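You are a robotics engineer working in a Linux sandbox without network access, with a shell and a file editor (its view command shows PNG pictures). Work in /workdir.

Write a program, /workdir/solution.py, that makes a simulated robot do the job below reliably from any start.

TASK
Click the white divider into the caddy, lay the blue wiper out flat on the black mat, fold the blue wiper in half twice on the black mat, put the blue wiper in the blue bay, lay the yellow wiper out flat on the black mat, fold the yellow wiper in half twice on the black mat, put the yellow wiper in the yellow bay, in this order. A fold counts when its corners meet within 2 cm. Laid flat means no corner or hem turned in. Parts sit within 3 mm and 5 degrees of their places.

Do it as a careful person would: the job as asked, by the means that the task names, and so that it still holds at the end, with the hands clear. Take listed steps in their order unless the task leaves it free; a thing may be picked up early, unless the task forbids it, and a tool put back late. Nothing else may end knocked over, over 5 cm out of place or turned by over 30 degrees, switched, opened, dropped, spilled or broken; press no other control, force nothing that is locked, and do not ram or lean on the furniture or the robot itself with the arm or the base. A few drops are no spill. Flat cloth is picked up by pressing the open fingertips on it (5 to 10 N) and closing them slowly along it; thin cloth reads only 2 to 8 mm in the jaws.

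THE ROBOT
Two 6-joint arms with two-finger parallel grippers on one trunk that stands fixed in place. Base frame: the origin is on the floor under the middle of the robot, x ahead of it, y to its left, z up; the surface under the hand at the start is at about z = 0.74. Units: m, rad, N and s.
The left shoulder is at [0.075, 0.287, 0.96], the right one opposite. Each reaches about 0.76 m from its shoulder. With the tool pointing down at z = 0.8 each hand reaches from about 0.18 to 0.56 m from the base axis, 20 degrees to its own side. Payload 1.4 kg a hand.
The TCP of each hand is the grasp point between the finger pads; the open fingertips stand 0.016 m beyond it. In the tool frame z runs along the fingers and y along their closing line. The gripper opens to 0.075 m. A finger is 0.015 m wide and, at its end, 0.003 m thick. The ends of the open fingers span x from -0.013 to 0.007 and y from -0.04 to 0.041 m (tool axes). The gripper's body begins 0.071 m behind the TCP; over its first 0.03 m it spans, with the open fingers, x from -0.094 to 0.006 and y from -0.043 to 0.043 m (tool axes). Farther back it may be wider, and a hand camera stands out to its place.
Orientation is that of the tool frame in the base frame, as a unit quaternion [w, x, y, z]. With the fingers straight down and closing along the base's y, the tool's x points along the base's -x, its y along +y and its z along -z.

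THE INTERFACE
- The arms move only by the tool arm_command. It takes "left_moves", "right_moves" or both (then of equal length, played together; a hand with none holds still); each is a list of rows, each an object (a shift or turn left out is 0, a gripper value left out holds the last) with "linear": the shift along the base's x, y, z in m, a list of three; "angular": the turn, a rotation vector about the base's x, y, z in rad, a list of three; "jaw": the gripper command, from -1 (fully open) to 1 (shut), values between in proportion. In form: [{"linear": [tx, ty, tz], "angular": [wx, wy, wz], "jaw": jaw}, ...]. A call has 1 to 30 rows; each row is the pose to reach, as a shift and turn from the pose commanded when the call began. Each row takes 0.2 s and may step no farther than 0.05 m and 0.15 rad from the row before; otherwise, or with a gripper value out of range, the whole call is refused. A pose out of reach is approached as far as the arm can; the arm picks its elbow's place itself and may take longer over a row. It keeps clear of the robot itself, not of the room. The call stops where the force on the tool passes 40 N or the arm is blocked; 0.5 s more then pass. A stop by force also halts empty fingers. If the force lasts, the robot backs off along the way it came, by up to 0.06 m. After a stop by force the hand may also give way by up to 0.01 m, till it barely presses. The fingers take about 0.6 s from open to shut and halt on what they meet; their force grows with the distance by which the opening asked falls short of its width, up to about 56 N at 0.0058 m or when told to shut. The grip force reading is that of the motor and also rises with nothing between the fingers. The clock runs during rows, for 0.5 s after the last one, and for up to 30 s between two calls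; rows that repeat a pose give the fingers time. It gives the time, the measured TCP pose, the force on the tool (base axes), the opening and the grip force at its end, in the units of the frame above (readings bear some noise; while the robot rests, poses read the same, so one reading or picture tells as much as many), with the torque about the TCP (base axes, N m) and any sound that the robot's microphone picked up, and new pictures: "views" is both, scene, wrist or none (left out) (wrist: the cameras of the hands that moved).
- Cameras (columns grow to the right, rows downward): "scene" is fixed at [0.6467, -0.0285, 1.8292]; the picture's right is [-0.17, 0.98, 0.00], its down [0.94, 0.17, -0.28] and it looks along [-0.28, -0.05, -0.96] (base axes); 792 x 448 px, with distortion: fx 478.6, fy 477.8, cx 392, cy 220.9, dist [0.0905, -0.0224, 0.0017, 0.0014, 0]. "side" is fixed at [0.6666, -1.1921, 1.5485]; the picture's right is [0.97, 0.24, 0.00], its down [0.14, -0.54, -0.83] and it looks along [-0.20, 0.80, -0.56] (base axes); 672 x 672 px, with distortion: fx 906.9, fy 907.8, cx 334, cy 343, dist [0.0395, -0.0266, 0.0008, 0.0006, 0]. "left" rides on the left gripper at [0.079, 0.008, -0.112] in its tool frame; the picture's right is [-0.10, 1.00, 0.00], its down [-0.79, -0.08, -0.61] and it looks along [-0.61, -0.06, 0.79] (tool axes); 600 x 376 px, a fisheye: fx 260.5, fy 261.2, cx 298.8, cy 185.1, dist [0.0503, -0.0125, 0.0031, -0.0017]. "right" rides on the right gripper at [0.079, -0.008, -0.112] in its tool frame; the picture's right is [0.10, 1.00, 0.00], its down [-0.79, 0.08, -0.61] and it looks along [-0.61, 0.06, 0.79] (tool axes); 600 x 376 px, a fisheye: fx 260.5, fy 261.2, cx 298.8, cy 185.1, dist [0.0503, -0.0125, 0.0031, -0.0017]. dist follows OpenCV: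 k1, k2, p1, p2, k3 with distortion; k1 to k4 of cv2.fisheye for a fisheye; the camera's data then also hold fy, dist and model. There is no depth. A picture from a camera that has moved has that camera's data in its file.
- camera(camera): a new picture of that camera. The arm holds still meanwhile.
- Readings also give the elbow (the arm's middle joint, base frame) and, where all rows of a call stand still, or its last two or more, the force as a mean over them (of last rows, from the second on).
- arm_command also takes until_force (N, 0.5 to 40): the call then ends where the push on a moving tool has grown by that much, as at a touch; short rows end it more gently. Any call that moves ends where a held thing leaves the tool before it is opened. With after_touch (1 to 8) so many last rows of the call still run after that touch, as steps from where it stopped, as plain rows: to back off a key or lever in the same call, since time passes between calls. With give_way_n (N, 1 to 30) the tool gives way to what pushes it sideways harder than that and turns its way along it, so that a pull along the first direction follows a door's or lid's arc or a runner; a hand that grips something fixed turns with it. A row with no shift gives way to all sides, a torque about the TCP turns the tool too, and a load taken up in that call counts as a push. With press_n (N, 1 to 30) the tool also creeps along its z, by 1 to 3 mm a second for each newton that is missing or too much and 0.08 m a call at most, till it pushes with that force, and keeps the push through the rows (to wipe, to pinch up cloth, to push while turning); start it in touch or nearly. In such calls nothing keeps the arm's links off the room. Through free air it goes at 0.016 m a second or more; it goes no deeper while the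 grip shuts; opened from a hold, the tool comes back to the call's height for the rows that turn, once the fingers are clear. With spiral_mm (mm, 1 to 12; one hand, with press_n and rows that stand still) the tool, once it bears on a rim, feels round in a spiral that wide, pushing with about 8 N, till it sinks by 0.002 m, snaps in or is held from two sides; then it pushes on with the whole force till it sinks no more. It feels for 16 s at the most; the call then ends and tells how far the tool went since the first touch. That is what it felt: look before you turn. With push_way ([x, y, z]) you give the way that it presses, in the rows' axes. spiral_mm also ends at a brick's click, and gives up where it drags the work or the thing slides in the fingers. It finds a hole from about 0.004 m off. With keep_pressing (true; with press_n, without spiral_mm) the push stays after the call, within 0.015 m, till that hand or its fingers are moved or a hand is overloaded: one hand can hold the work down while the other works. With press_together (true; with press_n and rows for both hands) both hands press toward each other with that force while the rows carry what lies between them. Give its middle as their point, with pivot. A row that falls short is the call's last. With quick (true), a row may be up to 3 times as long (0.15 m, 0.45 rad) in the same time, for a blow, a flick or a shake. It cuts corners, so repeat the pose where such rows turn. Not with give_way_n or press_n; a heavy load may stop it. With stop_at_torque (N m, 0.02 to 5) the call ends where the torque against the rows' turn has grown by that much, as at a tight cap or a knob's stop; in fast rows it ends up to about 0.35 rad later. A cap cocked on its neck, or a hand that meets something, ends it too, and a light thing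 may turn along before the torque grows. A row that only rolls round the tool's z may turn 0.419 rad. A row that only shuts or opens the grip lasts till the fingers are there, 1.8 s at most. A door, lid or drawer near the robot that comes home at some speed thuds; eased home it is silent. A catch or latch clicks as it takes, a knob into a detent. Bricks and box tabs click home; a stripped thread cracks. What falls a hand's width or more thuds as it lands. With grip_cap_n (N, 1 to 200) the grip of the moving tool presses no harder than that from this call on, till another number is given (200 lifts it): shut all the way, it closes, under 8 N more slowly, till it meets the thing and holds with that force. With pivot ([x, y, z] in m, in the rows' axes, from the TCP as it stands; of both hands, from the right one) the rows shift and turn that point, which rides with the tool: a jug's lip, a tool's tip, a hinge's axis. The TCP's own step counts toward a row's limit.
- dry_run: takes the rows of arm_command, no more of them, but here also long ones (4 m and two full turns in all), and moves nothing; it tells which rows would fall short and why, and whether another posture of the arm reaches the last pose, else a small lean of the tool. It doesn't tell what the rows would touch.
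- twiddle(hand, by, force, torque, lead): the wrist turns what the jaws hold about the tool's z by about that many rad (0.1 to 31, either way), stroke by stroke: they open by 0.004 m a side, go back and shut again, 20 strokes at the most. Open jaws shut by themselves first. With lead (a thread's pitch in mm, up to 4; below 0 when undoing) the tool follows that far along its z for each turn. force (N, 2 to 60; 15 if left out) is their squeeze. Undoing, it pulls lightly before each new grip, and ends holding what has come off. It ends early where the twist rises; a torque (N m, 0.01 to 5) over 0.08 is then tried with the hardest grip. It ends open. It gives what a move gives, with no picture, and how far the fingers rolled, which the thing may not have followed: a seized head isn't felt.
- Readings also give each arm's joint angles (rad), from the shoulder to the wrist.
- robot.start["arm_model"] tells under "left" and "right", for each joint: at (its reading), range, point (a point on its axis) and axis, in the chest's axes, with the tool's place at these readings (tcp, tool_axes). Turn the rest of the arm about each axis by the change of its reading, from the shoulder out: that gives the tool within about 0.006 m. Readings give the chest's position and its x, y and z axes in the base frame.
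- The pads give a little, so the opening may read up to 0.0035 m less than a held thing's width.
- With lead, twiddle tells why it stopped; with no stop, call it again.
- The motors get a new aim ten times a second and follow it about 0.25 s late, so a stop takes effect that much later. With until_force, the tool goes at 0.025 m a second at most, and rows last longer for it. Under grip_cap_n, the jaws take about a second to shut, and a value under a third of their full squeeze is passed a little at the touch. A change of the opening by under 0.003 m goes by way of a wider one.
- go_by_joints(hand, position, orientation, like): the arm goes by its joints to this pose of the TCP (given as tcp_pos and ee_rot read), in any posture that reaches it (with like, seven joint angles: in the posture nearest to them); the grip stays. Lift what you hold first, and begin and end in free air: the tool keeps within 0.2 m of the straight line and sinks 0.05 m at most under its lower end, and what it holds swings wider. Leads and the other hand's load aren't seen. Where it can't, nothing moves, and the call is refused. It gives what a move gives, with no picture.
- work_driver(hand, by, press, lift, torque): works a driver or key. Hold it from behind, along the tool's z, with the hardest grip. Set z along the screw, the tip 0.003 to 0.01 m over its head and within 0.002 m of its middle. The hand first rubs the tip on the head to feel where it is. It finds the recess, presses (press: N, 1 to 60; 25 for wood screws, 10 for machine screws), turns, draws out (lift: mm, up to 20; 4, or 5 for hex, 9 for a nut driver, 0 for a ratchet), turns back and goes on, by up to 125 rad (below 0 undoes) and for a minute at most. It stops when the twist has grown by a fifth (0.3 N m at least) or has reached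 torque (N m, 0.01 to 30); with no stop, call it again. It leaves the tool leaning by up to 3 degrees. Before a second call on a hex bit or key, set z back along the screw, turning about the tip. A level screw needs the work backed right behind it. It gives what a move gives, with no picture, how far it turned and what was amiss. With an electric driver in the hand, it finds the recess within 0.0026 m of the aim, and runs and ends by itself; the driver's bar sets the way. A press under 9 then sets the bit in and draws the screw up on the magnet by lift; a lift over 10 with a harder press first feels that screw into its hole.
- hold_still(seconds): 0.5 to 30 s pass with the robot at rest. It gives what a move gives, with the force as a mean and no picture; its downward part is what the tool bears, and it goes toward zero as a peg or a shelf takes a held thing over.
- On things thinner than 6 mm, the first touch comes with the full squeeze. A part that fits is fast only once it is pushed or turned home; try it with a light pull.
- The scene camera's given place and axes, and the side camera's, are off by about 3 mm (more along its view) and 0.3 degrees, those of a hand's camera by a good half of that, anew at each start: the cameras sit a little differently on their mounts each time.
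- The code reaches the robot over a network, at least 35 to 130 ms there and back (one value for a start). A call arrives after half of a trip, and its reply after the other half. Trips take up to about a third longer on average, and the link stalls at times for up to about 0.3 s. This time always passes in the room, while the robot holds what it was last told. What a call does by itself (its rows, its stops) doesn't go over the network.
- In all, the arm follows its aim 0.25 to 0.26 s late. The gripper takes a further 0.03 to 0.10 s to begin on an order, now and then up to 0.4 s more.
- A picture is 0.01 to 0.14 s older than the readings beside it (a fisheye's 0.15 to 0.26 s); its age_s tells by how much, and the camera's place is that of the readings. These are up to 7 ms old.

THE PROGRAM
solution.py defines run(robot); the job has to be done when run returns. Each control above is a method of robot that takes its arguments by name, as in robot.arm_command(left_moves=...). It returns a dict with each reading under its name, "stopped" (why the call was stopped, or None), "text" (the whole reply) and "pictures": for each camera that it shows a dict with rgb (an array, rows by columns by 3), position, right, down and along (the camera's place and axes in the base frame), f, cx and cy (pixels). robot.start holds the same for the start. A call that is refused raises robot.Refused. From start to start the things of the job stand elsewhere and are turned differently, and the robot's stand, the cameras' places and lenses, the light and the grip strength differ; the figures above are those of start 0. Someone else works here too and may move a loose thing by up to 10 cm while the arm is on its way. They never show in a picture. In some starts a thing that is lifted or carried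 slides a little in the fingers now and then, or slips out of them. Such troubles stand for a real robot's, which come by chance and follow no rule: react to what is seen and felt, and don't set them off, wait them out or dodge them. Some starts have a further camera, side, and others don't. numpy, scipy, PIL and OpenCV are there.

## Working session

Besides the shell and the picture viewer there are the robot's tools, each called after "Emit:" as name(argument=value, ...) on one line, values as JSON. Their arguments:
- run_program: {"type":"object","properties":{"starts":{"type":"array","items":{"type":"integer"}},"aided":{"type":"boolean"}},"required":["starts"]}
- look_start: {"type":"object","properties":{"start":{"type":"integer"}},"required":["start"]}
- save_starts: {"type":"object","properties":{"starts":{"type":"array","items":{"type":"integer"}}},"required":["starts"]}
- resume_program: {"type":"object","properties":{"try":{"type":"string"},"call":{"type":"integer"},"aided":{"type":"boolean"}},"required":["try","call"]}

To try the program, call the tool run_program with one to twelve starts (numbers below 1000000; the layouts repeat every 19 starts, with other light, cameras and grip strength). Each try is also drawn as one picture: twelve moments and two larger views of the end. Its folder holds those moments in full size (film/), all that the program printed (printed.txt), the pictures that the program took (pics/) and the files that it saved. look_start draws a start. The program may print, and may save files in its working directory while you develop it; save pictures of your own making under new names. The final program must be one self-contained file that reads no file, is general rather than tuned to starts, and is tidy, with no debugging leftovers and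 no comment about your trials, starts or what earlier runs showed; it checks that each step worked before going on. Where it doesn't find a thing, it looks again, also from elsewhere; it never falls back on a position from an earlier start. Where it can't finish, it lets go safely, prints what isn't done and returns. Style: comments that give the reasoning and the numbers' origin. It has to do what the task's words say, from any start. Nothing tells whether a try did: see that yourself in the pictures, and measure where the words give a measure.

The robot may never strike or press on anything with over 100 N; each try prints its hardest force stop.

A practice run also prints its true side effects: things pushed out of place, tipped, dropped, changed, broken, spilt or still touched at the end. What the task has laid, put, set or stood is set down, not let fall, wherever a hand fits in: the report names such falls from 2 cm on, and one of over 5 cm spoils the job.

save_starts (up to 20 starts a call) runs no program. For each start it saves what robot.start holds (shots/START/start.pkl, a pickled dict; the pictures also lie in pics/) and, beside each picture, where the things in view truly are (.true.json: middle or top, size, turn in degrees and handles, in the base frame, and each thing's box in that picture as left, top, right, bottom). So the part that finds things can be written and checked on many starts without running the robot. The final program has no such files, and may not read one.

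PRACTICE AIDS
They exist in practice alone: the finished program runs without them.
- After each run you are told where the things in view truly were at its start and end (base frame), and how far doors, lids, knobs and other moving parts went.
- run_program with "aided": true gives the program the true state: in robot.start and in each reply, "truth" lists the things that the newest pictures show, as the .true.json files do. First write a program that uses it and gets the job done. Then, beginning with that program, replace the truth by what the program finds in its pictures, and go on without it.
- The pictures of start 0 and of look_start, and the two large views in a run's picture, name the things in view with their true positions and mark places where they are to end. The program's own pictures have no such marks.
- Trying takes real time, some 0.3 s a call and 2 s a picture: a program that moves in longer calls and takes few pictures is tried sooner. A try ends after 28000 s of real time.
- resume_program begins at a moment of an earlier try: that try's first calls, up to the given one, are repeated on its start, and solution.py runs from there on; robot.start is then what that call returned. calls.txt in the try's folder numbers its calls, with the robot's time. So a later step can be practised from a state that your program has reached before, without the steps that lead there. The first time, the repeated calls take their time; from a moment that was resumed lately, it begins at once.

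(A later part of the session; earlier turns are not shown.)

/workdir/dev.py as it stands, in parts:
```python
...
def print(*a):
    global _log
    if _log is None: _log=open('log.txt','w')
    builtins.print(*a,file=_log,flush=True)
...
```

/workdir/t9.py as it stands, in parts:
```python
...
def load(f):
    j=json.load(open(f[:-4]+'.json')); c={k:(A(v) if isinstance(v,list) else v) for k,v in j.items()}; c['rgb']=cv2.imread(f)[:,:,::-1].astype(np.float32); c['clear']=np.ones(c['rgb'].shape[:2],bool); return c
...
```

```bash
cd /workdir && cat parts/60_outline.py parts/75_flat.py parts/85_stow.py
```

```text
# ----------------------------------------------------------------------------------------------
# Seeing a wiper: a square of stiffish cloth, known by its colour and read by its outline.
# ----------------------------------------------------------------------------------------------

WIPER_SIDE, PLY = 0.285, 0.0025


def hue(view, colour):
    """How much of the colour each point has: in grey levels, and as 1 for cloth, 0 for the mat."""
    red, _, blue = np.moveaxis(cv2.GaussianBlur(view.rgb, (0, 0), 1), -1, 0)
    tint, usual = (blue - red, 0.44) if colour == "blue" else (red - blue, 0.66)
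    return tint, tint / (blue + red + 20) / usual


def cloth_mask(view, colour):
    """Where a top view shows the colour, with the border halfway through the lens's blur."""
    tint, share = hue(view, colour)
    rough, blur = share > 0.57, round(0.003 / view.pitch)
    border = morph(rough, cv2.MORPH_GRADIENT, blur)
    full = cv2.dilate(tint, np.ones((2 * blur + 5,) * 2))
    return np.where(border, tint > 0.45 * full, rough) & view.seen


class Corner:
    """A corner of an outline, with the directions in which its two edges leave it."""

    def __init__(self, points, index):
        # The edges are read from 6 to 24 mm off the corner, where the lens has not rounded them.
        edges = [points[(index + s * np.arange(3, 13)) % len(points)] for s in (1, -1)]
        self.ahead, self.back = (unit(np.polyfit(np.arange(10), e, 1)[0]) for e in edges)
        self.index, self.tip = index, points[index]
        self.angle = (heading(self.back) - heading(self.ahead)) % 360
        self.inward = heading(self.ahead) + self.angle / 2
        normals = np.cross(UP, [self.ahead, self.back])
        offsets = [(e - self.tip) @ n for e, n in zip(edges, normals)]
        beyond = np.linalg.lstsq(normals, np.mean(offsets, 1), rcond=0.2)[0]
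        self.tip = self.tip + beyond
        # A corner of the cloth itself is square and pointed; the end of a pleat is round.
        self.doubt = (((self.angle - 90) / 22) ** 2 + (max(norm(beyond) - 0.002, 0) / 0.003) ** 2
                      + (np.std(offsets, 1).max() / 0.0008) ** 2)


class Outline:
    """What shows of a wiper from above."""

    STEP = 0.002

    def __init__(self, view, mask):
        self.view, self.mask = view, mask
        self.share = mask.sum() * (view.pitch / WIPER_SIDE) ** 2  # 1 when it lies flat
        self.middle = view.points[mask].mean(0)
        self.depth = cv2.distanceTransform(mask.astype(np.uint8), cv2.DIST_L2, 5) * view.pitch
        contours, _ = cv2.findContours(mask.astype(np.uint8), cv2.RETR_EXTERNAL,
                                       cv2.CHAIN_APPROX_NONE)
        ring = gaussian_filter1d(view.place(max(contours, key=len)), 1.5, axis=0, mode="wrap")
        way = np.cumsum(norm(ring - np.roll(ring, 1, axis=0), axis=1))
        self.points = np.column_stack([np.interp(np.arange(0, way[-1], self.STEP), way, axis,
                                                 period=way[-1]) for axis in ring.T])
        ahead, back = (np.roll(self.points, s, axis=0) - self.points for s in (-8, 8))
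        self.bend = wrap(heading(ahead.T) - heading(-back.T))  # anticlockwise: above 0 if convex
        peaks = (self.bend == maximum_filter1d(self.bend, 15, mode="wrap")) & (self.bend > 35)
        self.corners = [Corner(self.points, index) for index in np.flatnonzero(peaks)]

    @classmethod
    def find(cls, cam, bench, colour):
        """The wiper-sized patch of the colour nearest to the mat, outside the caddy, or None."""
        low, high = BENCH_LOW, BENCH_HIGH
        for pitch in (0.003, 0.001):
            view = TopView(cam, low, high, MAT_Z + PLY, pitch)
            mask = cloth_mask(view, colour) & (depth_inside(bench.caddy_outline(), view.points) < 0)
            _, labels = cv2.connectedComponents(morph(mask, cv2.MORPH_OPEN, 2).astype(np.uint8))
            shares = np.bincount(labels.ravel())[1:] * (pitch / WIPER_SIDE) ** 2
            sized = 1 + np.flatnonzero((shares > 0.08) & (shares < 1.2))
            distances = [norm(view.points[labels == label].mean(0) - bench.mat) for label in sized]
            if min(distances, default=1) > 0.6:  # beyond that, it is somebody else's cloth
                return None
            patch = labels == sized[np.argmin(distances)]
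            low, high = view.points[patch].min(0) - 0.06, view.points[patch].max(0) + 0.06
        return cls(view, binary_fill_holes(patch))

    def hems(self):
        """(doubt, corner, next corner) for stretches that may be a whole hem, likeliest first."""
        found = []
        for first, second in itertools.permutations(self.corners, 2):
            steps = (second.index - first.index) % len(self.points)
            short = WIPER_SIDE - steps * self.STEP  # waves take up some of its length
            if -0.03 < short < 0.15:
                bend = np.roll(self.bend, -first.index)[10:steps - 9]
                kinks = (min(bend.min(), 0) / 30) ** 2 + (max(bend.max(), 0) / 60) ** 2
                found.append((first.doubt + second.doubt + kinks + (short / 0.06) ** 2,
                              first, second))
        return sorted(found, key=lambda hem: hem[0])


class Quad:
    """The four-cornered figure that a spread or folded wiper's outline makes.

    Its corners run anticlockwise: near right, far right, far left, near left.
    """

    def __init__(self, outline):
        points = outline.points
        middle, size, angle = cv2.minAreaRect(points[:, :2].astype(np.float32))
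        corners = np.roll(rectangle(at(middle, points[0, 2]), *size, angle),
                          round(angle / 90), axis=0)
        for _ in range(2):
            corners = np.array([self._meeting(points, corners[i], corners[[i - 1, i - 3]])
                                for i in range(4)])
        self.corners, self.middle = corners, corners.mean(0)
        edges = np.roll(corners, -1, axis=0) - corners
        self.sides = norm(edges, axis=1)
        self.angle = np.average(wrap(heading(edges.T) - [0, 90, 180, 270]), weights=self.sides)
        apart = norm(points[:, None] - corners, axis=-1)
        outs = np.array([toward(self.angle + 90 * i - 135) for i in range(4)])
        reach, aside = points @ outs.T, points @ np.cross(UP, outs).T
        # The outline's width 5 mm short of each tip: 15 mm with blur, twice that if turned in.
        self.bluntness = np.ma.array(aside, mask=reach < reach.max(0) - 0.005).ptp(0).filled()
        self.waviness = np.abs(depth_inside(corners, points[apart.min(1) > 0.025])).max(initial=0)

    @staticmethod
    def _meeting(points, corner, neighbours):
        """Where the two edges meet, read far enough from the corner to skip a turned-in tip."""
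        normals, offsets = [], []
        for along in map(unit, neighbours - corner):
            across = np.cross(UP, along)
            s, t = (points - corner) @ along, (points - corner) @ across
            near = (s > 0.022) & (s < 0.07) & (np.abs(t) < 0.8 * s)
            slope, offset = np.polyfit(s[near], t[near], 1) if near.sum() > 9 else (0, 0)
            normals.append(across - np.clip(slope, -0.5, 0.5) * along)
            offsets.append(offset)
        return corner + np.linalg.lstsq(normals, offsets, rcond=None)[0]


class LayFlat(Handling):
    """Hang the wiper from the two ends of a hem, draw it out over the mat, and smooth it."""

    # Between the hands, and so far out that they can face each other clear of the trunk.
    PLACE = np.array([0.435, -0.03, MAT_Z])
    RELEASE = 0.028  # let go this high, a held hem has room to uncurl; the rest lies already

    def __init__(self, work, colour):
        super().__init__(work, colour)
        self.place = None
        self.best_share = 0
        self.tried = []  # outward headings of the hems that have been hung to no avail

    def run(self):
        unsmoothed = None
        for _ in range(12):
            outline = self.see()
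            self.place = self.on_mat(self.PLACE, WIPER_SIDE, WIPER_SIDE)
            quad = Quad(outline)
            slack = WIPER_SIDE - quad.sides.min()
            opened = outline.share > 0.9 and quad.bluntness.max() < 0.024 and quad.waviness < 0.015
            print("TEST quad", round(outline.share, 3), (quad.sides * 1e3).round(), (quad.bluntness * 1e3).round(), round(quad.waviness * 1e3), round(quad.angle))
            if opened and slack < 0.009 and self.lies_on_mat(quad):
                return
            try:
                # Slack that smoothing doesn't lessen is a pleat or a hem turned in.
                if opened and (unsmoothed is None or slack < unsmoothed - 0.003):
                    unsmoothed = slack
                    self.smooth(quad)
                else:
                    unsmoothed = None
                    self.spread()
            except Trouble as trouble:
                print(f"Laying the {self.colour} wiper flat: {trouble}; trying again.")
                self.put_down()
        raise Trouble("it does not lie flat")

    def spread(self):
        """Hang it from the likeliest hem, or first tow that hem to where both hands reach it."""
        if self.outline.share > self.best_share + 0.08:
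            self.best_share, self.tried = self.outline.share, []
        options = []
        for doubt, first, second in self.outline.hems()[:6]:
            held, out = self.hem_grips(first, second), heading(second.tip - first.tip) - 90
            effort = 6 if not held else sum(grip.tilt + 80 - abs(yaw)
                                            for grip, yaw, _ in held.values()) / 70
            repeats = sum(abs(wrap(out - before)) < 45 for before in self.tried)
            options.append((doubt + effort + 7 * repeats, first, second, held, out))
        _, first, second, held, out = min(need(options or None, "no hem shows"),
                                          key=lambda option: option[0])
        if held:
            turned = self.hang(held) - out
        elif norm(self.outline.middle - self.place) < 0.1 and abs(wrap(out, 180)) > 30:
            turned = self.swivel(-wrap(out, 180))
        else:
            turned = self.tow(first, second)
        self.tried = [before + turned for before in self.tried + [out] * bool(held)]

    def smooth(self, quad):
        """Slide the two corners that lack the most of their proper distance to their places."""
        middle, angle = (quad.middle, quad.angle) if self.lies_on_mat(quad) else (self.place, 0)
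        # Only a little oversize: pulled harder on the bias, the weave would shear to a rhombus.
        square = rectangle(at(middle, quad.middle[2]), *[WIPER_SIDE + 0.005] * 2, angle)
        pair = max(([2, 1], [2, 0], [3, 1], [3, 0]), key=lambda pair:
                   norm(np.subtract(*square[pair])) - norm(np.subtract(*quad.corners[pair])))
        print("TEST smooth", pair)
        self.slide({name: np.array([quad.corners[i], square[i]])
                    + 0.03 * unit(quad.middle - quad.corners[i]) for name, i in zip(HANDS, pair)})

    def corner_grips(self, name, corner, tilts=(10, 20, 30)):
        """The scoops with which a hand can take a corner: over either edge, or over its tip."""
        for skew, bite, aside in ((-45, BITE, -0.016), (0, 0.036, 0), (45, BITE, 0.016)):
            out = corner.inward + 180 + skew
            pin = self.surface(corner.tip - toward(out) * bite + toward(out + 90) * aside)
            if self.bench.ground(pin + toward(out) * (bite + 0.02)) < self.bench.ground(pin):
                continue  # the sweeping finger would catch on the mat's edge
            for yaw, least in itertools.product((wrap(out + 90), wrap(out - 90)), tilts):
                tilt = self.hand[name].least_tilt(pin + toward(out) * 0.033, yaw, least)
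                if tilt is not None:
                    yield Scoop(pin, out, yaw, tilt, bite)

    def hem_grips(self, first, second):
        """For each hand (scoop, yaw once spread, distance from its corner along the hem), or None."""
        ends = sorted([(first, first.inward - 45), (second, second.inward + 45)],
                      key=lambda end: -end[0].tip[1])
        if ends[0][0].tip[1] - ends[1][0].tip[1] < 0.1:
            return None
        options = [[(grip, wrap(grip.yaw - hem - 90 * SIDE[name]),
                     (grip.pin - corner.tip) @ toward(hem))
                    for grip in self.corner_grips(name, corner)
                    if -1 < wrap(grip.yaw - hem) * SIDE[name] < 91]
                   for name, (corner, hem) in zip(HANDS, ends)]
        pairs = [pair for pair in itertools.product(*options)
                 if hands_apart(grip.shut for grip, _, _ in pair)]
        # Hands that face each other hold the cloth in its own plane, so it hangs without pleats.
        best = min(pairs, key=lambda pair: sum(grip.tilt - abs(yaw) for grip, yaw, _ in pair),
                   default=None)
        return best and dict(zip(HANDS, best))

    def hang(self, held):
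        grips = {name: grip for name, (grip, _, _) in held.items()}
        left, right = (grips[name].pin for name in HANDS)
        way = toward(0 if np.cross(left - right, self.outline.middle - right)[2] > 0 else 180)
        drop = WIPER_SIDE - 0.02  # what hangs below the fingertips
        end = self.place + way * (drop - WIPER_SIDE / 2)

        def path(*stations):
            return {name: [self.hand[name].leaning(
                end + toward(90 * SIDE[name]) * (WIPER_SIDE / 2 - used) - way * back + UP * height,
                tool(yaw, 10)) for back, height in stations] for name, (_, yaw, used) in held.items()}

        print("TEST hang", [(round(yaw), round(grip.tilt)) for grip, yaw, _ in held.values()])
        self.scoop(grips)
        self.carry({name: self.hand[name].leaning(grip.pin + 0.05 * UP, grip.shut[1])
                    for name, grip in grips.items()}, speed=0.1)
        above = (end - self.outline.middle) @ way
        self.carry(path((above, 0.15), (above, drop + 0.03), (drop + 0.04, drop + 0.012)), speed=0.1,
                   rest=4)
        DEBUG("hung", self)
        self.carry(path((drop - 0.02, drop - 0.016), (0.03, 0.04), (0, self.RELEASE)), speed=0.08)
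        self.let_go(HANDS)
        return heading(way)

    def swivel(self, angle):
        """Turn it where it lies, pressing at the two ends of a line through its middle."""
        outline = self.outline
        inner = outline.view.points[outline.depth > 0.6 * min(outline.depth.max(), 0.04)]
        spots = [inner[norm(inner - outline.middle - side * 0.1 * toward(90 - angle / 2),
                            axis=1).argmin()] for side in (1, -1)]
        print("TEST swivel", round(angle))
        self.turn(outline.middle, self.place, spots, angle)
        return angle

    def tow(self, first, second):
        """Tow it by one corner, so that the hem trails across the mat between the hands."""
        options, middle = [], self.outline.middle
        goals = TopView.grid(self.place - 0.15, self.place + 0.151, MAT_Z, 0.03).reshape(-1, 3)
        for (corner, other), name in itertools.product(((first, second), (second, first)), HANDS):
            # The middle follows like a trailer, whose angle to the course dies away on a tractrix.
            pull, length = heading(corner.tip - middle), norm(corner.tip - middle) + 0.03
            askew = wrap(heading((goals - corner.tip).T) - pull)
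            turns = askew - 2 * np.degrees(np.arctan(np.tan(np.radians(askew / 2)) * np.exp(
                -norm(goals - corner.tip, axis=1) / length)))
            ends = goals - [length * toward(pull + turn) for turn in turns]
            costs = (np.abs(wrap(heading(corner.tip - other.tip) + turns - 90, 180))
                     + 500 * norm(ends - self.place, axis=1) + 2 * np.maximum(np.abs(askew) - 60, 0))
            for grip in self.corner_grips(name, corner, (10,)):
                for i in np.argsort(costs)[:25]:
                    tilt = self.hand[name].least_tilt(goals[i], grip.yaw + turns[i])
                    if tilt is not None:
                        skew = abs(wrap(grip.out - corner.inward - 180))
                        options.append((costs[i] + grip.tilt + (tilt + skew) / 2, name, grip,
                                        goals[i], turns[i]))
                        break
        _, name, grip, goal, turn = min(need(options or None, "no corner is within reach"),
                                        key=lambda option: option[0])
        print("TEST tow", name, round(grip.yaw), round(grip.tilt), goal[:2], round(turn))
        self.scoop({name: grip})
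        self.carry({name: [self.hand[name].pose(mix(grip.pin, goal, share ** 2) + 0.02 * UP,
                                                grip.yaw + share * turn)
                           for share in np.linspace(0, 1, 4)]}, speed=0.1)
        self.let_go([name])
        return turn




class ShakeOut(Handling):
    """Undo a poor fold: hung from a corner of its top ply, the wiper falls open."""

    def run(self):
        hand, drop = self.hand["right"], WIPER_SIDE * 2 ** 0.5 - 0.05
        quad = Quad(self.see())
        # After either fold, the far right corner is one of the cloth's own.
        spot = quad.corners[1] + 0.05 * unit(quad.middle - quad.corners[1])
        self.pinch({"right": hand.pose(self.surface(spot) + PLY * UP, hand.bearing(spot), 10)})
        middle = self.on_mat(LayFlat.PLACE, WIPER_SIDE, WIPER_SIDE)

        def path(*stations):
            places = [middle + [0, aside, height] for aside, height in stations]
            return {"right": [hand.pose(place, hand.bearing(place), 10) for place in places]}

        self.arms.rise(["right"], 0.06)
        self.carry(path((0.05, 0.2), (0.12, drop + 0.02)), rest=5)
        DEBUG("shaken", self)
        self.carry(path((0.1, drop - 0.08), (-0.12, 0.04), (-0.15, LayFlat.RELEASE)), speed=0.1)
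        self.let_go(["right"])


class Stow(Handling):
    """Tow the folded wiper by its second crease over the caddy's wall: so it cannot fall open."""

    PLIES = 4
    HOLD = 0.0  # this opening holds the crease with about 5 N and does not shift its plies

    def __init__(self, work, colour):
        super().__init__(work, colour)
        self.crease = 180  # the heading in which the second crease lies from the wiper's middle
        self.bay = self.way = None

    def run(self):
        bench = self.bench
        bench.empty_bays.remove(self.colour)
        for _ in range(10):
            cam = self.work.overview()
            bench.find_caddy(cam)
            self.bay, self.way = bench.bay(self.colour), wrap(bench.caddy_angle, 180) - 90
            self.outline, overhang = Outline.find(cam, bench, self.colour), self.overhang(cam)
            DEBUG("stow", self, cam, overhang)
            if not overhang and not self.outline:
                return
            try:
                if overhang:
                    self.free(overhang)
                elif self.line_up(Quad(self.outline)):
                    self.tow(Quad(self.outline))
            except Trouble as trouble:
                print(f"Putting the {self.colour} wiper away: {trouble}; trying again.")
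                self.let_go(["right"], 0.04)
        raise Trouble("it is not inside its bay")

    def overhang(self, cam):
        """How far the cloth reaches back over the wall that it is towed across; 0 if it is off it."""
        view = TopView(cam, self.bay - 0.25, self.bay + 0.25, CADDY_RIM_Z, 0.002)
        points = view.points[morph(cloth_mask(view, self.colour), cv2.MORPH_OPEN, 2)]
        back = (self.bay - points) @ toward(self.way) - CADDY_SIZE[1] / 2
        return back.max() if np.sum((back > 0.004) & (back < 0.01)) > 5 else 0

    def free(self, overhang):
        """Slide cloth that lies across the wall off it, to the side on which most of it lies."""
        wall, inside = -CADDY_SIZE[1] / 2, WIPER_SIDE / 2 - overhang
        stroke = (wall + inside - 0.04, 0.05) if inside > 0.06 else (wall - overhang + 0.02, -0.26)
        self.outline = None
        self.slide({"right": self.bay + np.outer(stroke, toward(self.way))})

    def line_up(self, quad):
        """Whether it lies before its bay with the crease ahead. If not, it is slid there."""
        self.crease += wrap(quad.angle - self.crease, 90)
        turn, place = wrap(self.way - self.crease), self.bay - 0.3 * toward(self.way)
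        place[0] = min(place[0], 0.52)  # farther out, the hand can no longer turn it
        print("TEST stage", round(turn), quad.middle - place)
        if abs(turn) < 25 and norm(quad.middle - place) < 0.035:
            return True
        # The cloth follows four fifths of the hand's turn. It is turned first, near the robot,
        # since a hand that reaches far must lean straight outward.
        pivot = np.minimum(mix(quad.middle, place, 0.5), [0.45, 1, 1])
        twist = np.clip(turn / 0.8, -100, 100)
        self.slide({"right": [*np.linspace(quad.middle, pivot, 6), place]},
                   np.array([*np.linspace(-0.8, 0.2, 6), 0.2]) * twist, gap=0.07)
        self.crease += 0.8 * twist
        return False

    def tow(self, quad):
        hand, way = self.hand["right"], toward(self.way)
        edge = quad.corners[np.argsort(quad.corners @ toward(self.crease))[2:]].mean(0)
        pin = self.surface(edge - 0.031 * toward(self.crease))
        # Lifted by the time it gets to the wall, the crease goes on nearly to the far wall.
        stations = [at(self.bay + ahead * way, CADDY_FLOOR_Z + height) for ahead, height in
                    ((-0.12, 0.068), (0.03, 0.068), (0.045, 0.036), (0.058, 0.015))]
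        stations[1] -= 0.06 * way
        stations[2] -= 0.015 * way
        poses = [(pin, wrap(self.crease + 90)), *((place, self.way + 90) for place in stations)]
        tilt = max(need(hand.least_tilt(*pose), "the bay is out of reach") for pose in poses)
        print("TEST tow tilt", tilt)
        self.scoop({"right": Scoop(pin - 3 * PLY * UP, self.crease, poses[0][1], tilt, 0.031)}, self.HOLD)
        poses = [(place, tool(yaw, tilt)) for place, yaw in poses]
        self.carry({"right": poses[1]}, speed=0.06, views="wrist")
        self.arms.look("right")
        DEBUG("wall", self)
        self.carry({"right": poses[2:]}, speed=0.06)
        DEBUG("in", self)
        self.let_go(["right"], 0.04)


def fold_neatly(work, colour):
    for _ in range(P.get("tries", 5)):
        LayFlat(work, colour).run()
        try:
            FirstFold(work, colour).run()
            return SecondFold(work, colour).run()
        except Trouble as trouble:
            print(f"Folding the {colour} wiper: {trouble}; starting over.")
        shake = ShakeOut(work, colour)
        for _ in range(3):
            shake.put_down()
            try:
                shake.run()
                break
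            except Trouble as trouble:
                print(f"Unfolding the {colour} wiper: {trouble}.")
    raise Trouble("its corners do not meet")


def run(robot):
    steps = [("click the divider in", lambda: DividerStep(work).run())]
    for colour in BAYS:
        steps += [(f"lay out and fold the {colour} wiper", lambda c=colour: fold_neatly(work, c)),
                  (f"put the {colour} wiper in its bay", lambda c=colour: Stow(work, c).run())]
    work = None
    try:
        work = Workplace(robot)
        while steps:
            steps[0][1]()
            print("Done:", steps.pop(0)[0])
    except (Trouble, robot.Refused) as trouble:
        print(f"Giving up: {trouble}. Not done: {'; '.join(name for name, _ in steps)}.")
        if work:
            Handling(work, None).put_down()
            work.park()
```

```bash
cd /workdir && cat dev.py && cat solution.py && cat res && sed -n 40,175p tmp/80_fold_leftfirst.py
```

```text
"""Development layer: loads the parts, logs to log.txt, keeps the truth."""
import glob, time, os, re, builtins, pickle, traceback
for _f in sorted(glob.glob('/workdir/parts/*.py')): exec(compile(open(_f).read(),_f,'exec'))
A=np.array
np.set_printoptions(suppress=True,linewidth=200,precision=4)
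_log=None
def print(*a):
    global _log
    if _log is None: _log=open('log.txt','w')
    builtins.print(*a,file=_log,flush=True)
TRUTH={}
class Spy:
    def __init__(s,robot): s.r=robot; s.start=robot.start; s.Refused=robot.Refused; s.n=0; s.t=robot.start.get('t',0); s.keep(robot.start)
    def keep(s,r):
        for x in r.get('truth',[]): TRUTH[x['name']]=x
    def __getattr__(s,name):
        def f(**kw):
            t0=time.time(); r=getattr(s.r,name)(**kw); s.n+=1; s.keep(r)
            if name=='arm_command':
                who='/'.join(x.name for x in traceback.extract_stack()[:-1] if x.name not in('play','g','<module>','_run_code','_run_module_as_main','run','move'))[-26:]
                o=''
                for h in HANDS:
                    if h+'_moves' in kw: o+=' | %s %s F%s gap %.1f g%.0f'%(h[0],r[h+'_tcp_pos'],r.get(h+'_mean force',r[h+'_force']),r[h+'_finger_gap']*1e3,r[h+'_grasp_force'])
                print('#%d %s t%.0f(+%.1f)'%(s.n,who,r['t'],r['t']-s.t)+o); s.t=r['t']
                for l in r['text'].split('\n'):
                    if not l.startswith(('t:','left_','right_','chest','left joints','right joints','stops so far')): print('      >>',l[:170])
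            return r
        return f
_learn=Hand.learn
def learn(s,tip,turn,e,sp):
    g=s.error(tip,turn); _learn(s,tip,turn,e,sp); n=s.error(tip,turn)
    print('   look',s.name[0],np.degrees(n[:3]).round(1),(n[3:]*1e3).round(1),'change',np.degrees(n[:3]-g[:3]).round(1),((n-g)[3:]*1e3).round(1),'sd %.1f'%(np.sqrt(np.diag(sp)[3:].max())*1e3))
Hand.learn=learn
def guard(f):
    def g(robot):
        try: f(Spy(robot))
        except Exception: print(traceback.format_exc()); builtins.print('EXC')
    return g
def seed(): return int(re.search(r'start(\d+)',os.getcwd()).group(1))
def own(name): return A(TRUTH[name+' wiper']['own_corners'])
def show(n):
    t=TRUTH.get(n+' wiper')
    if t: print('   TRUTH',n,t['own_corners'],t['lies_open'],t['top_z'])
_n=[0]
def save(im,label=''):
    im=np.ascontiguousarray(np.clip(im,0,255).astype(np.uint8)); cv2.putText(im,label,(4,im.shape[0]-6),0,0.45,(255,255,255),1)
    _n[0]+=1; cv2.imwrite('s%03d.png'%_n[0],im[:,:,::-1]); print('SNAP',_n[0],label)
import json
def d_mask(f,name):
    v=(f[...,2]-f[...,0])/(f[...,2]+f[...,0]+20); return v>0.25 if name=='blue' else v<-0.38
def runno(): return int(re.search(r'(\d+)_start',os.getcwd()).group(1))
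def must(ok):
    if not ok: raise Trouble('short')
def fix_start(robot):
    if 'arm_model' not in robot.start: robot.start['arm_model']=pickle.load(open('/workdir/shots/%d/start.pkl'%(seed()%19),'rb'))['arm_model']
def spread(C): return max(norm(A(p)-q) for p in C for q in C)*1e3
HOOK={}
def DEBUG(what,s,*a):
    if what in HOOK: HOOK[what](s,*a)
LAST=[None]; _ov=Workplace.overview
def ov(s): LAST[0]=_ov(s); return LAST[0]
Workplace.overview=ov
def rec(s,label,im=None,**kw):
    t=TRUTH.get('%s wiper'%s.colour); _n[0]+=1; d=dict(i=_n[0],l=label,col=s.colour,call=s.arms.robot.n,t=s.arms.reply['t'],gap=[s.arms.gap(h) for h in HANDS],sq=[s.arms.squeeze(h) for h in HANDS],**kw)
    if t: d.update(C=A(t['own_corners'])+s.bench.mat-TRUTH['black mat']['top'],open=t['lies_open'],top=t['top_z'])
    if im is not None: d['im']='p%03d.jpg'%_n[0]; cv2.imwrite(d['im'],np.clip(im,0,255).astype(np.uint8)[...,::-1],[1,92])
    with open('rec.jsonl','a') as f: f.write(json.dumps(d,default=lambda x:np.round(x,4).tolist())+'\n')
    print('REC',_n[0],label)
def keep(s,c,label):
    pickle.dump((dict(c,rgb=np.clip(c['rgb'],0,255).astype(np.uint8)),dict(TRUTH),s.bench.__dict__),open('k%03d_%s_%s.pkl'%(_n[0],s.colour,label),'wb'))
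def top(s,m=None,r=0.25,px=300):
    m=s.bench.mat+[0,0.03+0.15*(s.outline is not None and s.outline.middle[1]>s.bench.mat[1]+0.2),0] if m is None else m
    v=TopView(LAST[0],m-r,m+r,0.746,2*r/px); im=np.clip(v.rgb,0,255).astype(np.uint8)
    if s.colour+' wiper' in TRUTH:
        for p in own(s.colour)+s.bench.mat-TRUTH['black mat']['top']: cv2.circle(im,tuple(np.round(v.cell(p)).astype(int)),1,(255,0,0),-1)
    return im
_see=Handling.see
def see(s):
    o=_see(s)
    if isinstance(s,(LayFlat,ShakeOut)): q=Quad(o); rec(s,'see',top(s),share=o.share,sides=q.sides,blunt=q.bluntness,wav=q.waviness,Q=q.corners); keep(s,LAST[0],'see')
    return o
Handling.see=see
def quadrec(l,r): return lambda s,q:(rec(s,l,top(s,q.middle,r),share=s.outline.share,sides=q.sides,blunt=q.bluntness,wav=q.waviness,Q=q.corners,angle=q.angle),keep(s,LAST[0],l))
def wrist(l,h='right',crop=np.s_[20:320,130:470]): return lambda s,*a:rec(s,l,s.arms.picture(h)['rgb'][crop]*1.3,tip=s.arms.where(h)[0])
def closeup(s,q):
    quadrec('fold2',0.12)(s,q); a=s.arms; k=q.corners[1]; yaw=q.angle+65
    a.travel({'right':s.hand['right'].pose(at(k+toward(yaw)*0.06,MAT_Z+0.035),yaw,30)},gap=OPEN,views='wrist'); c=a.look('right'); x,y=np.clip(project(c,k),70,[530,300]).astype(int)
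    rec(s,'close',cv2.resize(c['rgb'][y-70:y+70,x-70:x+70]*1.3,None,fx=2,fy=2),Q=q.corners); keep(s,c,'close')
def tips(s,c,h): rec(s,'tips_'+h[0],c['rgb'][40:300,120:480]*1.3,tip=c['hand'][0]); h=='right' and keep(s,c,'tips')
_pp={}
def _scooped(s,G):
    for h in G:
        if s.arms.gap(h)<0.0008 or isinstance(s,Stow): rec(s,'scoop_'+h[0],s.arms.picture(h)['rgb'][40:260,190:410]*1.3)
HOOK.update(flat=quadrec('flat',0.19),fold1=quadrec('fold1',0.17),strip=quadrec('strip',0.17),fold2=closeup,tips=tips,ruck=wrist('ruck'),held=lambda s,q:rec(s,'held'),hung2=wrist('hung2'),scooped=_scooped,
    wall=wrist('wall'),stow=lambda s,c,oh:rec(s,'stow',top(s,s.bay+[0,0.15,0],0.28),oh=oh,bay=s.bay))
HOOK['in']=wrist('in')
whole=run
def watch(s,l,target=None):
    """picture from the right hand (and truth)"""
    c=s.arms.picture('right'); im=c['rgb']
    if target is not None:
        x,y=np.clip(project(c,target),110,[490,266]).astype(int); im=im[y-110:y+110,x-110:x+110]
    rec(s,l,im); res(s,l)
def res(s,l):
    C=own(s.colour)[s.order]; C=spun(C-at(C[0],0.743),-getattr(s,'ang',0)); print('RES %-8s'%l,' | '.join('%4d %4d %3d'%tuple(c) for c in C*1e3),'= %.0f top %.0f open %.2f'%(spread(C),TRUTH[s.colour+' wiper']['top_z']*1e3-743,TRUTH[s.colour+' wiper']['lies_open']))
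def order(s):
    C=own(s.colour); i=np.argsort(-C[:,0]); f,n=i[:2],i[2:]; s.order=[*f[np.argsort(-C[f,2])],*n[np.argsort(C[n,2])]]

def stage(l,h='right'): return lambda s,*a:(rec(s,l,s.arms.picture(h)['rgb'][0:300,130:470]),hasattr(s,'order') and res(s,l))
def free(s,cam,h,c):
    x,y=np.clip(project(cam,c),80,[520,296]).astype(int); im=cam['rgb'].copy(); cv2.circle(im,tuple(project(cam,c).round().astype(int)),1,(255,0,0),-1); rec(s,'free_'+h[0],im[y-80:y+80,x-80:x+80],corner=c); keep(s,cam,'free_'+h[0])
    if h=='right' and hasattr(s,'order'): res(s,'free'); print('RES   seen',((c-own(s.colour)[s.order[0]]-s.bench.mat+TRUTH['black mat']['top'])*1e3).round())
def fold2_bed(robot,**kw):
    fix_start(robot); s=SecondFold(Workplace(robot),kw.pop('col','yellow' if seed()==63 else 'blue')); P.update(kw)
    q=Quad(_see(s)); order(s); res(s,'strip')
    HOOK.update({l:stage(l) for l in('pressed','held','hung','down','open')},free=free)
    s.take(q); s.lay(q); _see(s); rec(s,'end',top(s,s.outline.middle,0.12)); res(s,'end'); return s
import sys; sys.path.insert(0,'/workdir')
from dev import *
@guard
def run(robot): fold2_bed(robot)
#!/bin/bash
for n in "$@"; do for d in /workdir/runs/$(printf %03d $n)_*; do echo $(basename $d); grep -A3 'Traceback' $d/log.txt | tail -1;  grep '^RES\|^   tip\|Trouble\|Error' $d/log.txt; done; done; date +%T
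    """Gather the strip's middle into a ruck, lift it by that, and draw its halves out together."""

    PLIES = 2
    # Lying so, the strip is within both hands' reach from its sides, and of their wrists' roll.
    PLACE, ANGLE = np.array([0.44, -0.03, MAT_Z]), 12
    INSET, WIDE = 0.02, OPEN - 0.001

    def run(self):
        quad = self.line_up()
        self.take_crease(quad)
        drop = self.take_hems(quad)
        self.lay(quad, drop)
        self.check()

    def line_up(self):
        """Turn the strip clockwise to lie ahead, with its open side on the right."""
        wish = np.maximum(self.PLACE, self.bench.mat - [1, 0.04, 1])  # room beside the caddy
        place = self.on_mat(wish, WIPER_SIDE, WIPER_SIDE / 2)
        for _ in range(4):
            quad = Quad(self.see())
            angle = quad.angle + 90 * (quad.sides[1] > quad.sides[0])
            DEBUG("strip", self, quad)
            if abs(angle - self.ANGLE) < 7 and np.all(abs(quad.middle - place) < (0.015, 0.02, 1)):
                return quad
            spots = quad.middle + spun([[0.07, 0.04, 0], [-0.09, -0.04, 0]], angle)
            self.turn(quad.middle, place, spots, self.ANGLE - angle)
        raise Trouble("the strip cannot be turned")

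    def around_tips(self, name, quad):
        """The fingertips' place, and the cloth that the hand sees from there in the strip's axes."""
        cam = self.arms.look(name)
        tip = cam["hand"][0]
        view = TopView(cam, tip - (0.2, 0.11, 0), tip + (0.2, 0.11, 0), MAT_Z + 2 * PLY, 0.0007)
        points = view.points[morph(cloth_mask(view, self.colour), cv2.MORPH_OPEN, 2)]
        need(len(points) > 1000, "the strip is not in view")
        DEBUG("tips", self, cam, name)
        return tip, spun(points - tip, -quad.angle)

    def centre(self, name, quad, miss, force):
        """Step the pressing fingertips along the strip till miss() says they span its middle."""
        for _ in range(3):
            step = miss()
            if abs(step) < 0.002:
                return
            need(abs(step) < 0.025, "it has been moved")
            tip, turn = self.arms.commanded[name]
            self.arms.glide({name: [(tip + share * step * toward(quad.angle) + height * UP, turn)
                                    for share, height in ((0, 0.012), (1, 0.02), (1, 0.004))]},
                            speed=0.05)
            self.arms.stay([name], [None] * 4, press_n=force, views="wrist")

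    def take_crease(self, quad):
        ends = quad.corners[2:]

        def miss():
            """Told once by the landmarks, and once by the strip's two ends where both show."""
            tip, points = self.around_tips("left", quad)
            along = points[np.abs(points[:, 1]) < 0.008, 0]
            told = [(ends.mean(0) - tip) @ toward(quad.angle)]
            if len(along) and abs(np.ptp(along) - quad.sides[2]) < 0.008:
                told.append((along.min() + along.max()) / 2)
            return np.mean(told)

        spot = self.surface(ends.mean(0) - self.INSET * toward(quad.angle + 90))
        self.touch({"left": (spot, tool(quad.angle - 90, 29))}, self.WIDE, 6)
        self.centre("left", quad, miss, 6)
        self.arms.stay(["left"], [*np.linspace(self.WIDE, 0, 9)[1:], 0, 0], press_n=6)
        self.check_grip(["left"])

    def take_hems(self, quad):
        """Gives the length that is left free on either side of the right hand's grip."""
        arms, across = self.arms, toward(quad.angle + 90)
        held, left = arms.where("left")[0], tool(quad.angle - 90, LOW_TILT)
        self.carry({"left": (held + P["up"] * UP, left)}, speed=0.06)
        right = tool(quad.angle - 90, -35)
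        over = at(quad.corners[:2].mean(0) + 0.01 * across, MAT_Z + 0.055)
        need(arms.travel({"right": (over, right)}, gap=self.WIDE, views="wrist"), "a hand could not get there")

        def middle(points):
            return (points[:, 0].min() + points[:, 0].max()) / 2 + P["bias"]

        tip, points = self.around_tips("right", quad)
        hem = max(points[np.abs(points[:, 0] - middle(points) - side * 0.047) < 0.003, 1].min(initial=0.04)
                  for side in (1, -1))
        spot = at(tip + spun([middle(points), hem + P["inset"], 0], quad.angle), MAT_Z + 0.01)
        need(arms.move({"right": [(spot + height * UP, right) for height in (0.03, 0)]}, speed=0.05),
             "a hand was blocked")
        arms.stay(["right"], [None] * 4, press_n=P["F"], views="wrist")
        self.centre("right", quad, lambda: middle(self.around_tips("right", quad)[1]), P["F"])
        arms.stay(["right"], np.linspace(self.WIDE, 0.036, 6)[1:], press_n=P["F"])
        self.carry({"left": (held + P["pull"] * across + 0.008 * UP, left)}, speed=0.06)
        DEBUG("ruck", self, quad)
        arms.stay(["right"], [*np.linspace(0.036, P["hold"], 4)[1:], P["hold"], P["hold"]], press_n=P["F2"], views="wrist")
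        self.check_grip(HANDS)
        points = self.around_tips("right", quad)[1]
        DEBUG("held", self, quad)
        return np.ptp(points[:, 0]) / 2 - 0.004

    def lay(self, quad, drop):
        arms, drops = self.arms, {"left": (WIPER_SIDE - self.WIDE) / 2 + 0.005, "right": drop}
        middle = self.on_mat(at((0.47, quad.middle[1]), MAT_Z), WIPER_SIDE / 2, WIPER_SIDE / 2)
        turns = {"left": tool(quad.angle - 90, 33), "right": tool(quad.angle - 85, -28)}

        def pose(name, ahead, height, slope):
            """slope: how far the cloth below the grips has swung from hanging to trailing."""
            along = Rotation.from_euler("y", -slope, degrees=True).apply(-UP) * (drops["left"] - drops[name])
            place = along + [ahead, SIDE[name] * (quad.sides[1::2].mean() / 2 - self.INSET), height]
            return self.hand[name].leaning(middle + spun(place, quad.angle),
                                           lean(turns[name], quad.angle + 180, min(slope, P["roll"])))

        def path(*stations):
            return {name: [pose(name, *station) for station in stations] for name in HANDS}

        start = (quad.middle - middle) @ toward(quad.angle)
        self.carry(path((start, 0.08, 0), (start + 0.04, 0.15, 0), (0.125, 0.145, 0)), speed=0.07, rest=4)
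        DEBUG("hung2", self)
        self.carry(path((0.1, 0.105, 10), (0.04, 0.08, 25), (-0.03, 0.022, 70), (-0.04, 0.014, 85)), speed=0.07)
        DEBUG("down", self)
        arms.stay(HANDS, [0.022, 0.032, 0.032])
        arms.glide({name: (tip - turn.apply([0, 0, 0.05]), turn) for name, (tip, turn) in arms.commanded.items()},
                   speed=0.05, gap=0.035)
        arms.move({name: self.hand[name].leaning(arms.where(name)[0] + [0, 0.04 * SIDE[name], 0.06],
                                                 tool(-60, 10)) for name in HANDS})

    def check(self):
        quad = Quad(self.see())
        DEBUG("fold2", self, quad)
        need(quad.sides.max() < P["most"] and self.outline.share > 0.2, "the corners of the second fold do not meet")


P = dict(F=8, F2=8, bias=0.002, up=0.055, inset=0.02, pull=0.012, hold=0, roll=30, most=0.158, tries=5)
```

```bash
cd /workdir && ./res 175 176 177; sed -n 40,140p tmp/80_fold_over.py; cat an.py | head -70; python3 - <<'E'
import pickle
s=pickle.load(open('shots/0/start.pkl','rb'))
m=s['arm_model']['right']
for k in m: print(k,m[k])
E
```

```text
175_start42
RES strip       0    0   3 |   11   -1   1 | -278    6   1 | -273    7   2 = 290 top 12 open 0.51
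RES pressed     0    0   3 |   11   -1   1 | -278    6   1 | -273    7   2 = 290 top 12 open 0.51
RES held        0    0   3 |   13   -1   1 | -226    5  12 | -231   21   0 = 246 top 31 open 0.42
RES hung        0    0  30 |   -8   -6   7 |    0    4 259 |   -4   20 248 = 253 top 279 open 0.06
RES free        0    0  13 |  -40    0   1 |  120   20  99 |  114   36  87 = 190 top 119 open 0.28
RES   seen [-42.   1. -11.]
RES down        0    0  13 |  -40    5   1 |   15    1  21 |   11   16   9 = 60 top 40 open 0.25
RES open        0    0  11 |  -39    8   1 |   -1    4   7 |    3    4   6 = 43 top 33 open 0.26
RES end         0    0  12 |  -40    8   1 |   -2    5   7 |    1    4   6 = 43 top 33 open 0.26
176_start63
RES strip       0    0   7 |   -2    4   4 | -288   13   1 | -283   13   3 = 288 top 12 open 0.51
RES pressed     0    0   7 |   -2    4   4 | -288   13   1 | -283   13   3 = 288 top 12 open 0.51
RES held        0    0   8 |   -2    4   4 | -229   19  14 | -226   20  33 = 231 top 33 open 0.41
RES hung        0    0  25 |  -18   33   7 |  -14   30 265 |  -11   32 283 = 276 top 283 open 0.06
RES free        0    0   1 |  -25   42   1 |  130   29 101 |  134   32 121 = 200 top 121 open 0.32
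RES   seen [-0.  2.  1.]
RES down        0    0   1 |  -26   41   1 |   45   15  22 |   47   19  41 = 87 top 41 open 0.27
RES open        0    0   1 |  -28   41   1 |   10   12   5 |    6   17  21 = 50 top 30 open 0.27
RES end         0    0   1 |  -28   41   1 |   10   12   5 |    6   16  21 = 50 top 30 open 0.27
177_start2
RES strip       0    0   2 |    6    3   1 | -279    8   1 | -284    7   6 = 290 top 10 open 0.50
RES pressed     0    0   2 |    6    3   1 | -279    8   1 | -283    7   6 = 289 top 10 open 0.50
RES held        0    0   2 |    6    2   1 | -236   13   3 | -236   11  14 = 243 top 30 open 0.42
RES hung        0    0  13 |   -5    4   7 |   -2  -11 256 |   -2  -12 265 = 260 top 282 open 0.05
RES free        0    0   3 |  -10    7   4 |  154  -16  86 |  153  -17  96 = 190 top 115 open 0.31
RES   seen [-13.  11.  -1.]
RES down        0    0   2 |  -10    7   3 |   37   12  12 |   36   11  22 = 51 top 38 open 0.25
RES open        0    0   2 |  -11    6   4 |   10   13   5 |   -5   10  13 = 22 top 30 open 0.25
RES end         0    0   2 |  -10    6   4 |   10   13   6 |   -4   10  14 = 21 top 30 open 0.25
23:31:23

    def run(self):
        quad = self.line_up()
        self.scoop({name: Scoop(self.spot(name, corner, quad.angle, self.BITE, PLY), quad.angle + 180,
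                                quad.angle - 90 * SIDE[name], self.TILT[name], self.BITE + 0.004)
                    for name, corner in zip(HANDS, quad.corners[[3, 0]])}, force=P["F"])
        DEBUG("held", self)
        self.turn_over(quad)

    def line_up(self):
        """Turn the strip clockwise to lie straight ahead, with its open side on the right."""
        wish = np.maximum(self.STRIP, self.bench.mat - [1, 0.04, 1])  # room beside the caddy
        place = self.on_mat(wish, WIPER_SIDE - 0.02, WIPER_SIDE / 2)
        for _ in range(4):
            quad = Quad(self.see())
            angle = quad.angle + 90 * (quad.sides[1] > quad.sides[0])
            print("TEST strip", (quad.sides * 1e3).round(), (quad.bluntness * 1e3).round(), round(quad.waviness * 1e3), round(angle), quad.middle - place)
            DEBUG("strip", self)
            if abs(angle) < 8 and np.all(abs(quad.middle - place) < (0.015, 0.02, 1)):
                return quad
            self.turn(quad.middle, place, quad.middle + spun([[0.07, 0.04, 0], [-0.09, -0.04, 0]], angle),
                      -angle)
        raise Trouble("the strip cannot be turned")

    def spot(self, name, corner, angle, ahead, height):
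        return at(corner, MAT_Z) + spun([ahead, -SIDE[name] * self.INSET[name], height], angle)

    def path(self, corners, *stations):
        angle = heading(corners[0] - corners[1]) - 90
        return {name: [self.hand[name].leaning(self.spot(name, corner, angle, *station),
                                               tool(angle - 90 * SIDE[name], self.TILT[name]))
                       for station in stations] for name, corner in zip(HANDS, corners)}

    def lying_corner(self, name, guess):
        """The far corner on a hand's side, as that hand's camera shows it."""
        cam = self.arms.look(name)
        view = TopView(cam, guess - 0.06, guess + 0.06, MAT_Z + PLY, 0.001)
        points = view.points[morph(cloth_mask(view, self.colour), cv2.MORPH_OPEN, 1)]
        need(len(points) > 100, "the far end is not in view")
        corner = points[np.argmax(points @ [1, SIDE[name], 0])]
        print("TEST free", name, ((corner - guess) * 1e3).round())
        DEBUG("free", self, cam, name)
        return corner

    def turn_over(self, quad):
        arms, half = self.arms, WIPER_SIDE / 2
        # Lifting the near end also draws the far one in, to where the hands reach it upright.
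        ends = rectangle(self.on_mat(at((0.42, quad.middle[1]), MAT_Z), half, half),
                         half, quad.sides[3], 0)[[2, 1]]
        arms.rise(HANDS, 0.02, speed=0.06)
        self.carry(self.path(ends, (-half - 0.05, 0.13), (-half, half - self.BITE + 0.015)),
                   speed=0.07, views="wrist")
        arms.settle(HANDS)
        ends = [self.lying_corner(name, end) for name, end in zip(HANDS, ends)]
        ends[0] = ends[1] + unit(ends[0] - ends[1]) * quad.sides[3]
        DEBUG("half", self)
        ahead = P["over"] - self.BITE
        self.carry(self.path(ends, (ahead - 0.055, 0.09), (ahead - 0.01, 0.04), (ahead, 0.018)),
                   speed=0.06, rest=2)
        DEBUG("down", self)
        arms.play({name: [(tip + [gap / 2, 0, 0], turn, gap) for gap in (0.015, 0.03, 0.045, 0.045)]
                   for name, (tip, turn) in arms.commanded.items()})
        DEBUG("open", self)
        arms.move(self.path(ends, (ahead + 0.025, P["sweep"]), (0.035, P["sweep"])), speed=0.04)
        arms.rise(HANDS, HOVER)


P = dict(F=14, over=0.008, sweep=0.015)
import json,glob,sys,numpy as np,re,cv2,os
from numpy.linalg import norm
A=np.array
def dirs(*runs): return [d for n in runs for d in sorted(glob.glob('/workdir/runs/%03d_*'%int(n)),key=lambda d:int(d.split('start')[-1]))]
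def recs(d): return [json.loads(l) for l in open(d+'/rec.jsonl')] if os.path.exists(d+'/rec.jsonl') else []
def spread(C): return max(norm(A(p)-q) for p in C for q in C)*1e3
def frame(a): a=np.radians(a); return A([[np.cos(a),-np.sin(a),0],[np.sin(a),np.cos(a),0],[0,0,1]])*1e3
def I(x): return ' '.join('%3d'%v for v in np.round(np.ravel(x)))
def attempts(d):
    """one dict per fold attempt; corner order LF, UF, UN, LN"""
    out=[]
    for r in recs(d):
        if r['l']=='flat':
            C=A(r['C']); c=C-C.mean(0); nr,fr,fl,nl=np.argsort(np.arctan2(c[:,1],c[:,0])); out.append(dict(O=[nr,fr,fl,nl],o=[nr,fr,fl,nl],col=r['col'],s=d.split('start')[-1],d=d,all=[])); out[-1]['O']=[nl,fl,fr,nr]
        if out and out[-1]['col']==r['col']: out[-1][r['l']]=r; out[-1]['all'].append(r)
    return out
def sheet(items,h=200,W=1950):
    rows=[[]]; w=0
    for it in items:
        if it is None:
            if rows[-1]: rows.append([]); w=0
            continue
        f,l=it; im=cv2.imread(f) if isinstance(f,str) else f; im=cv2.resize(im,(im.shape[1]*h//im.shape[0],h),interpolation=cv2.INTER_AREA); cv2.putText(im,l,(2,12),0,0.42,(0,0,0),3); cv2.putText(im,l,(2,12),0,0.42,(255,255,255),1)
        if w+im.shape[1]>W: rows.append([]); w=0
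        rows[-1].append(im); w+=im.shape[1]
    rows=[np.hstack(r) for r in rows if r]; W=max(r.shape[1] for r in rows); cv2.imwrite('/workdir/tmp/a.png',np.vstack([np.pad(r,((0,0),(0,W-r.shape[1]),(0,0))) for r in rows]))
def table(*runs):
    print('start  shear | d far,near e far,near | G ruck,held | end UF UN LN (lat) spread top | sides | stowed')
    for d in dirs(*runs):
        for a in attempts(d):
            C=A(a['flat']['C'])[a['o']]; v=C[2]+C[3]-C[0]-C[1]; v/=norm(v); o='%4s%s@%-3d'%(a['s'],a['col'][0],a['flat']['call'])+I(A([C[2]-C[3],C[1]-C[0]])@v*1e3)
            s=a.get('strip') or a.get('fold1')
            if s:
                B=frame(s['angle']+90*(s['sides'][1]>s['sides'][0])); g=lambda l:A(a[l]['C'])[a['O']]@B; S=A(s['C'])[a['O']]@B; o+=' |'+I(A([S[1]-S[0],S[2]-S[3]]).T[:2])
                G=lambda S:(S[0]-S[1]+S[2]-S[3])[0]
                if 'held' in a: o+=' |'+I([G(g(l)) for l in('ruck','held') if l in a])
                if 'fold2' in a: S=g('fold2'); S=S-S[0]; o+=' |'+I(S[1:,0])+' ('+I(S[1:,1])+') =%3.0f %2.0f |'%(spread(S/1e3),a['fold2']['top']*1e3-743)+I(A(a['fold2']['sides'])*1e3)
                if 'stow' in a: o+=' |'+I([spread(r['C']) for r in a['all'] if r['l']=='stow'][1:])
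            print(o)
def notes(*runs):
    for d in dirs(*runs):
        t=open(d+'/log.txt').read() if os.path.exists(d+'/log.txt') else open(d+'/printed.txt').read(); R=recs(d)
        ev=[re.sub(r' the |; (trying again|starting over)\.| wiper( flat| away)?|Not done.*',' ',l).strip() for l in t.split('\n') if re.match(r'(Laying|Folding|Unfolding|Putting|Divider|Giving|\w*Error)',l)]
        print(d.split('start')[-1],'done',t.count('Done:'),'sees',[sum(r['l']=='see' and r['col']==c for r in R) for c in('blue','yellow')],re.sub(' +',' ','; '.join('%s%s'%(e,' x%d'%ev.count(e) if ev.count(e)>1 else '') for e in dict.fromkeys(ev)))[:260])
def show(run,start,pat='.',h=160,col=''):
    it=[]
    for s in str(start).split(','):
        for d in [d for d in dirs(run) if s=='all' or d.endswith('start'+s.rstrip('by'))]:
            it+=[(d+'/'+r['im'],'%s %s#%d'%(d.split('start')[-1],r['l'],r['call'])) for r in recs(d) if 'im' in r and re.match(pat,r['l']) and (s[-1] not in 'by' or r['col'][0]==s[-1])]+[None]*(s!='all')
    sheet(it,int(h))
def runs(rs,pat='.',h=200):
    it=[]
    for d in dirs(*rs.split(',')): it+=[(d+'/'+r['im'],'%s %s#%d'%(d.split('/')[-1].replace('start',''),r['l'],r['call'])) for r in recs(d) if 'im' in r and re.match(pat,r['l'])]+[None]
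    sheet(it,int(h))
if __name__=='__main__':
    os.system('date +%T'); [globals()[f](*sys.argv[2:]) for f in sys.argv[1].split('+')]
at [-0.70791, 0.07714, 0.0, 1.82823, 1.23273, 1.57778, -0.70651]
range [[-2.58309, 3.01942], [-1.53589, 2.05949], [0.0, 0.0], [0.03491, 3.05433], [-1.53589, 1.53589], [0.03491, 3.10669], [-2.05949, 2.05949]]
point [[0.06, -0.3, -0.0409], [0.0752, -0.313, 0.0], [0.0752, -0.313, 0.0], [0.0907, -0.3262, 0.2632], [0.2814, -0.4895, 0.2394], [0.3116, -0.5154, 0.1656], [0.2816, -0.49, 0.1301]]
axis [[0.0, 0.0, 1.0], [0.6503, 0.7597, 0.0], [0.0, 0.0, 0.0], [0.6503, 0.7597, 0.0], [0.6503, 0.7597, 0.0], [-0.7597, 0.6503, -0.0035], [-0.0019, -0.0076, -1.0]]
slides [False, False, False, False, False, False, False]
tcp [0.2373, -0.4909, -0.0008]
tool_axes [[-1.0, 0.0014, 0.0019], [0.0014, 1.0, -0.0076], [-0.0019, -0.0076, -1.0]]
```

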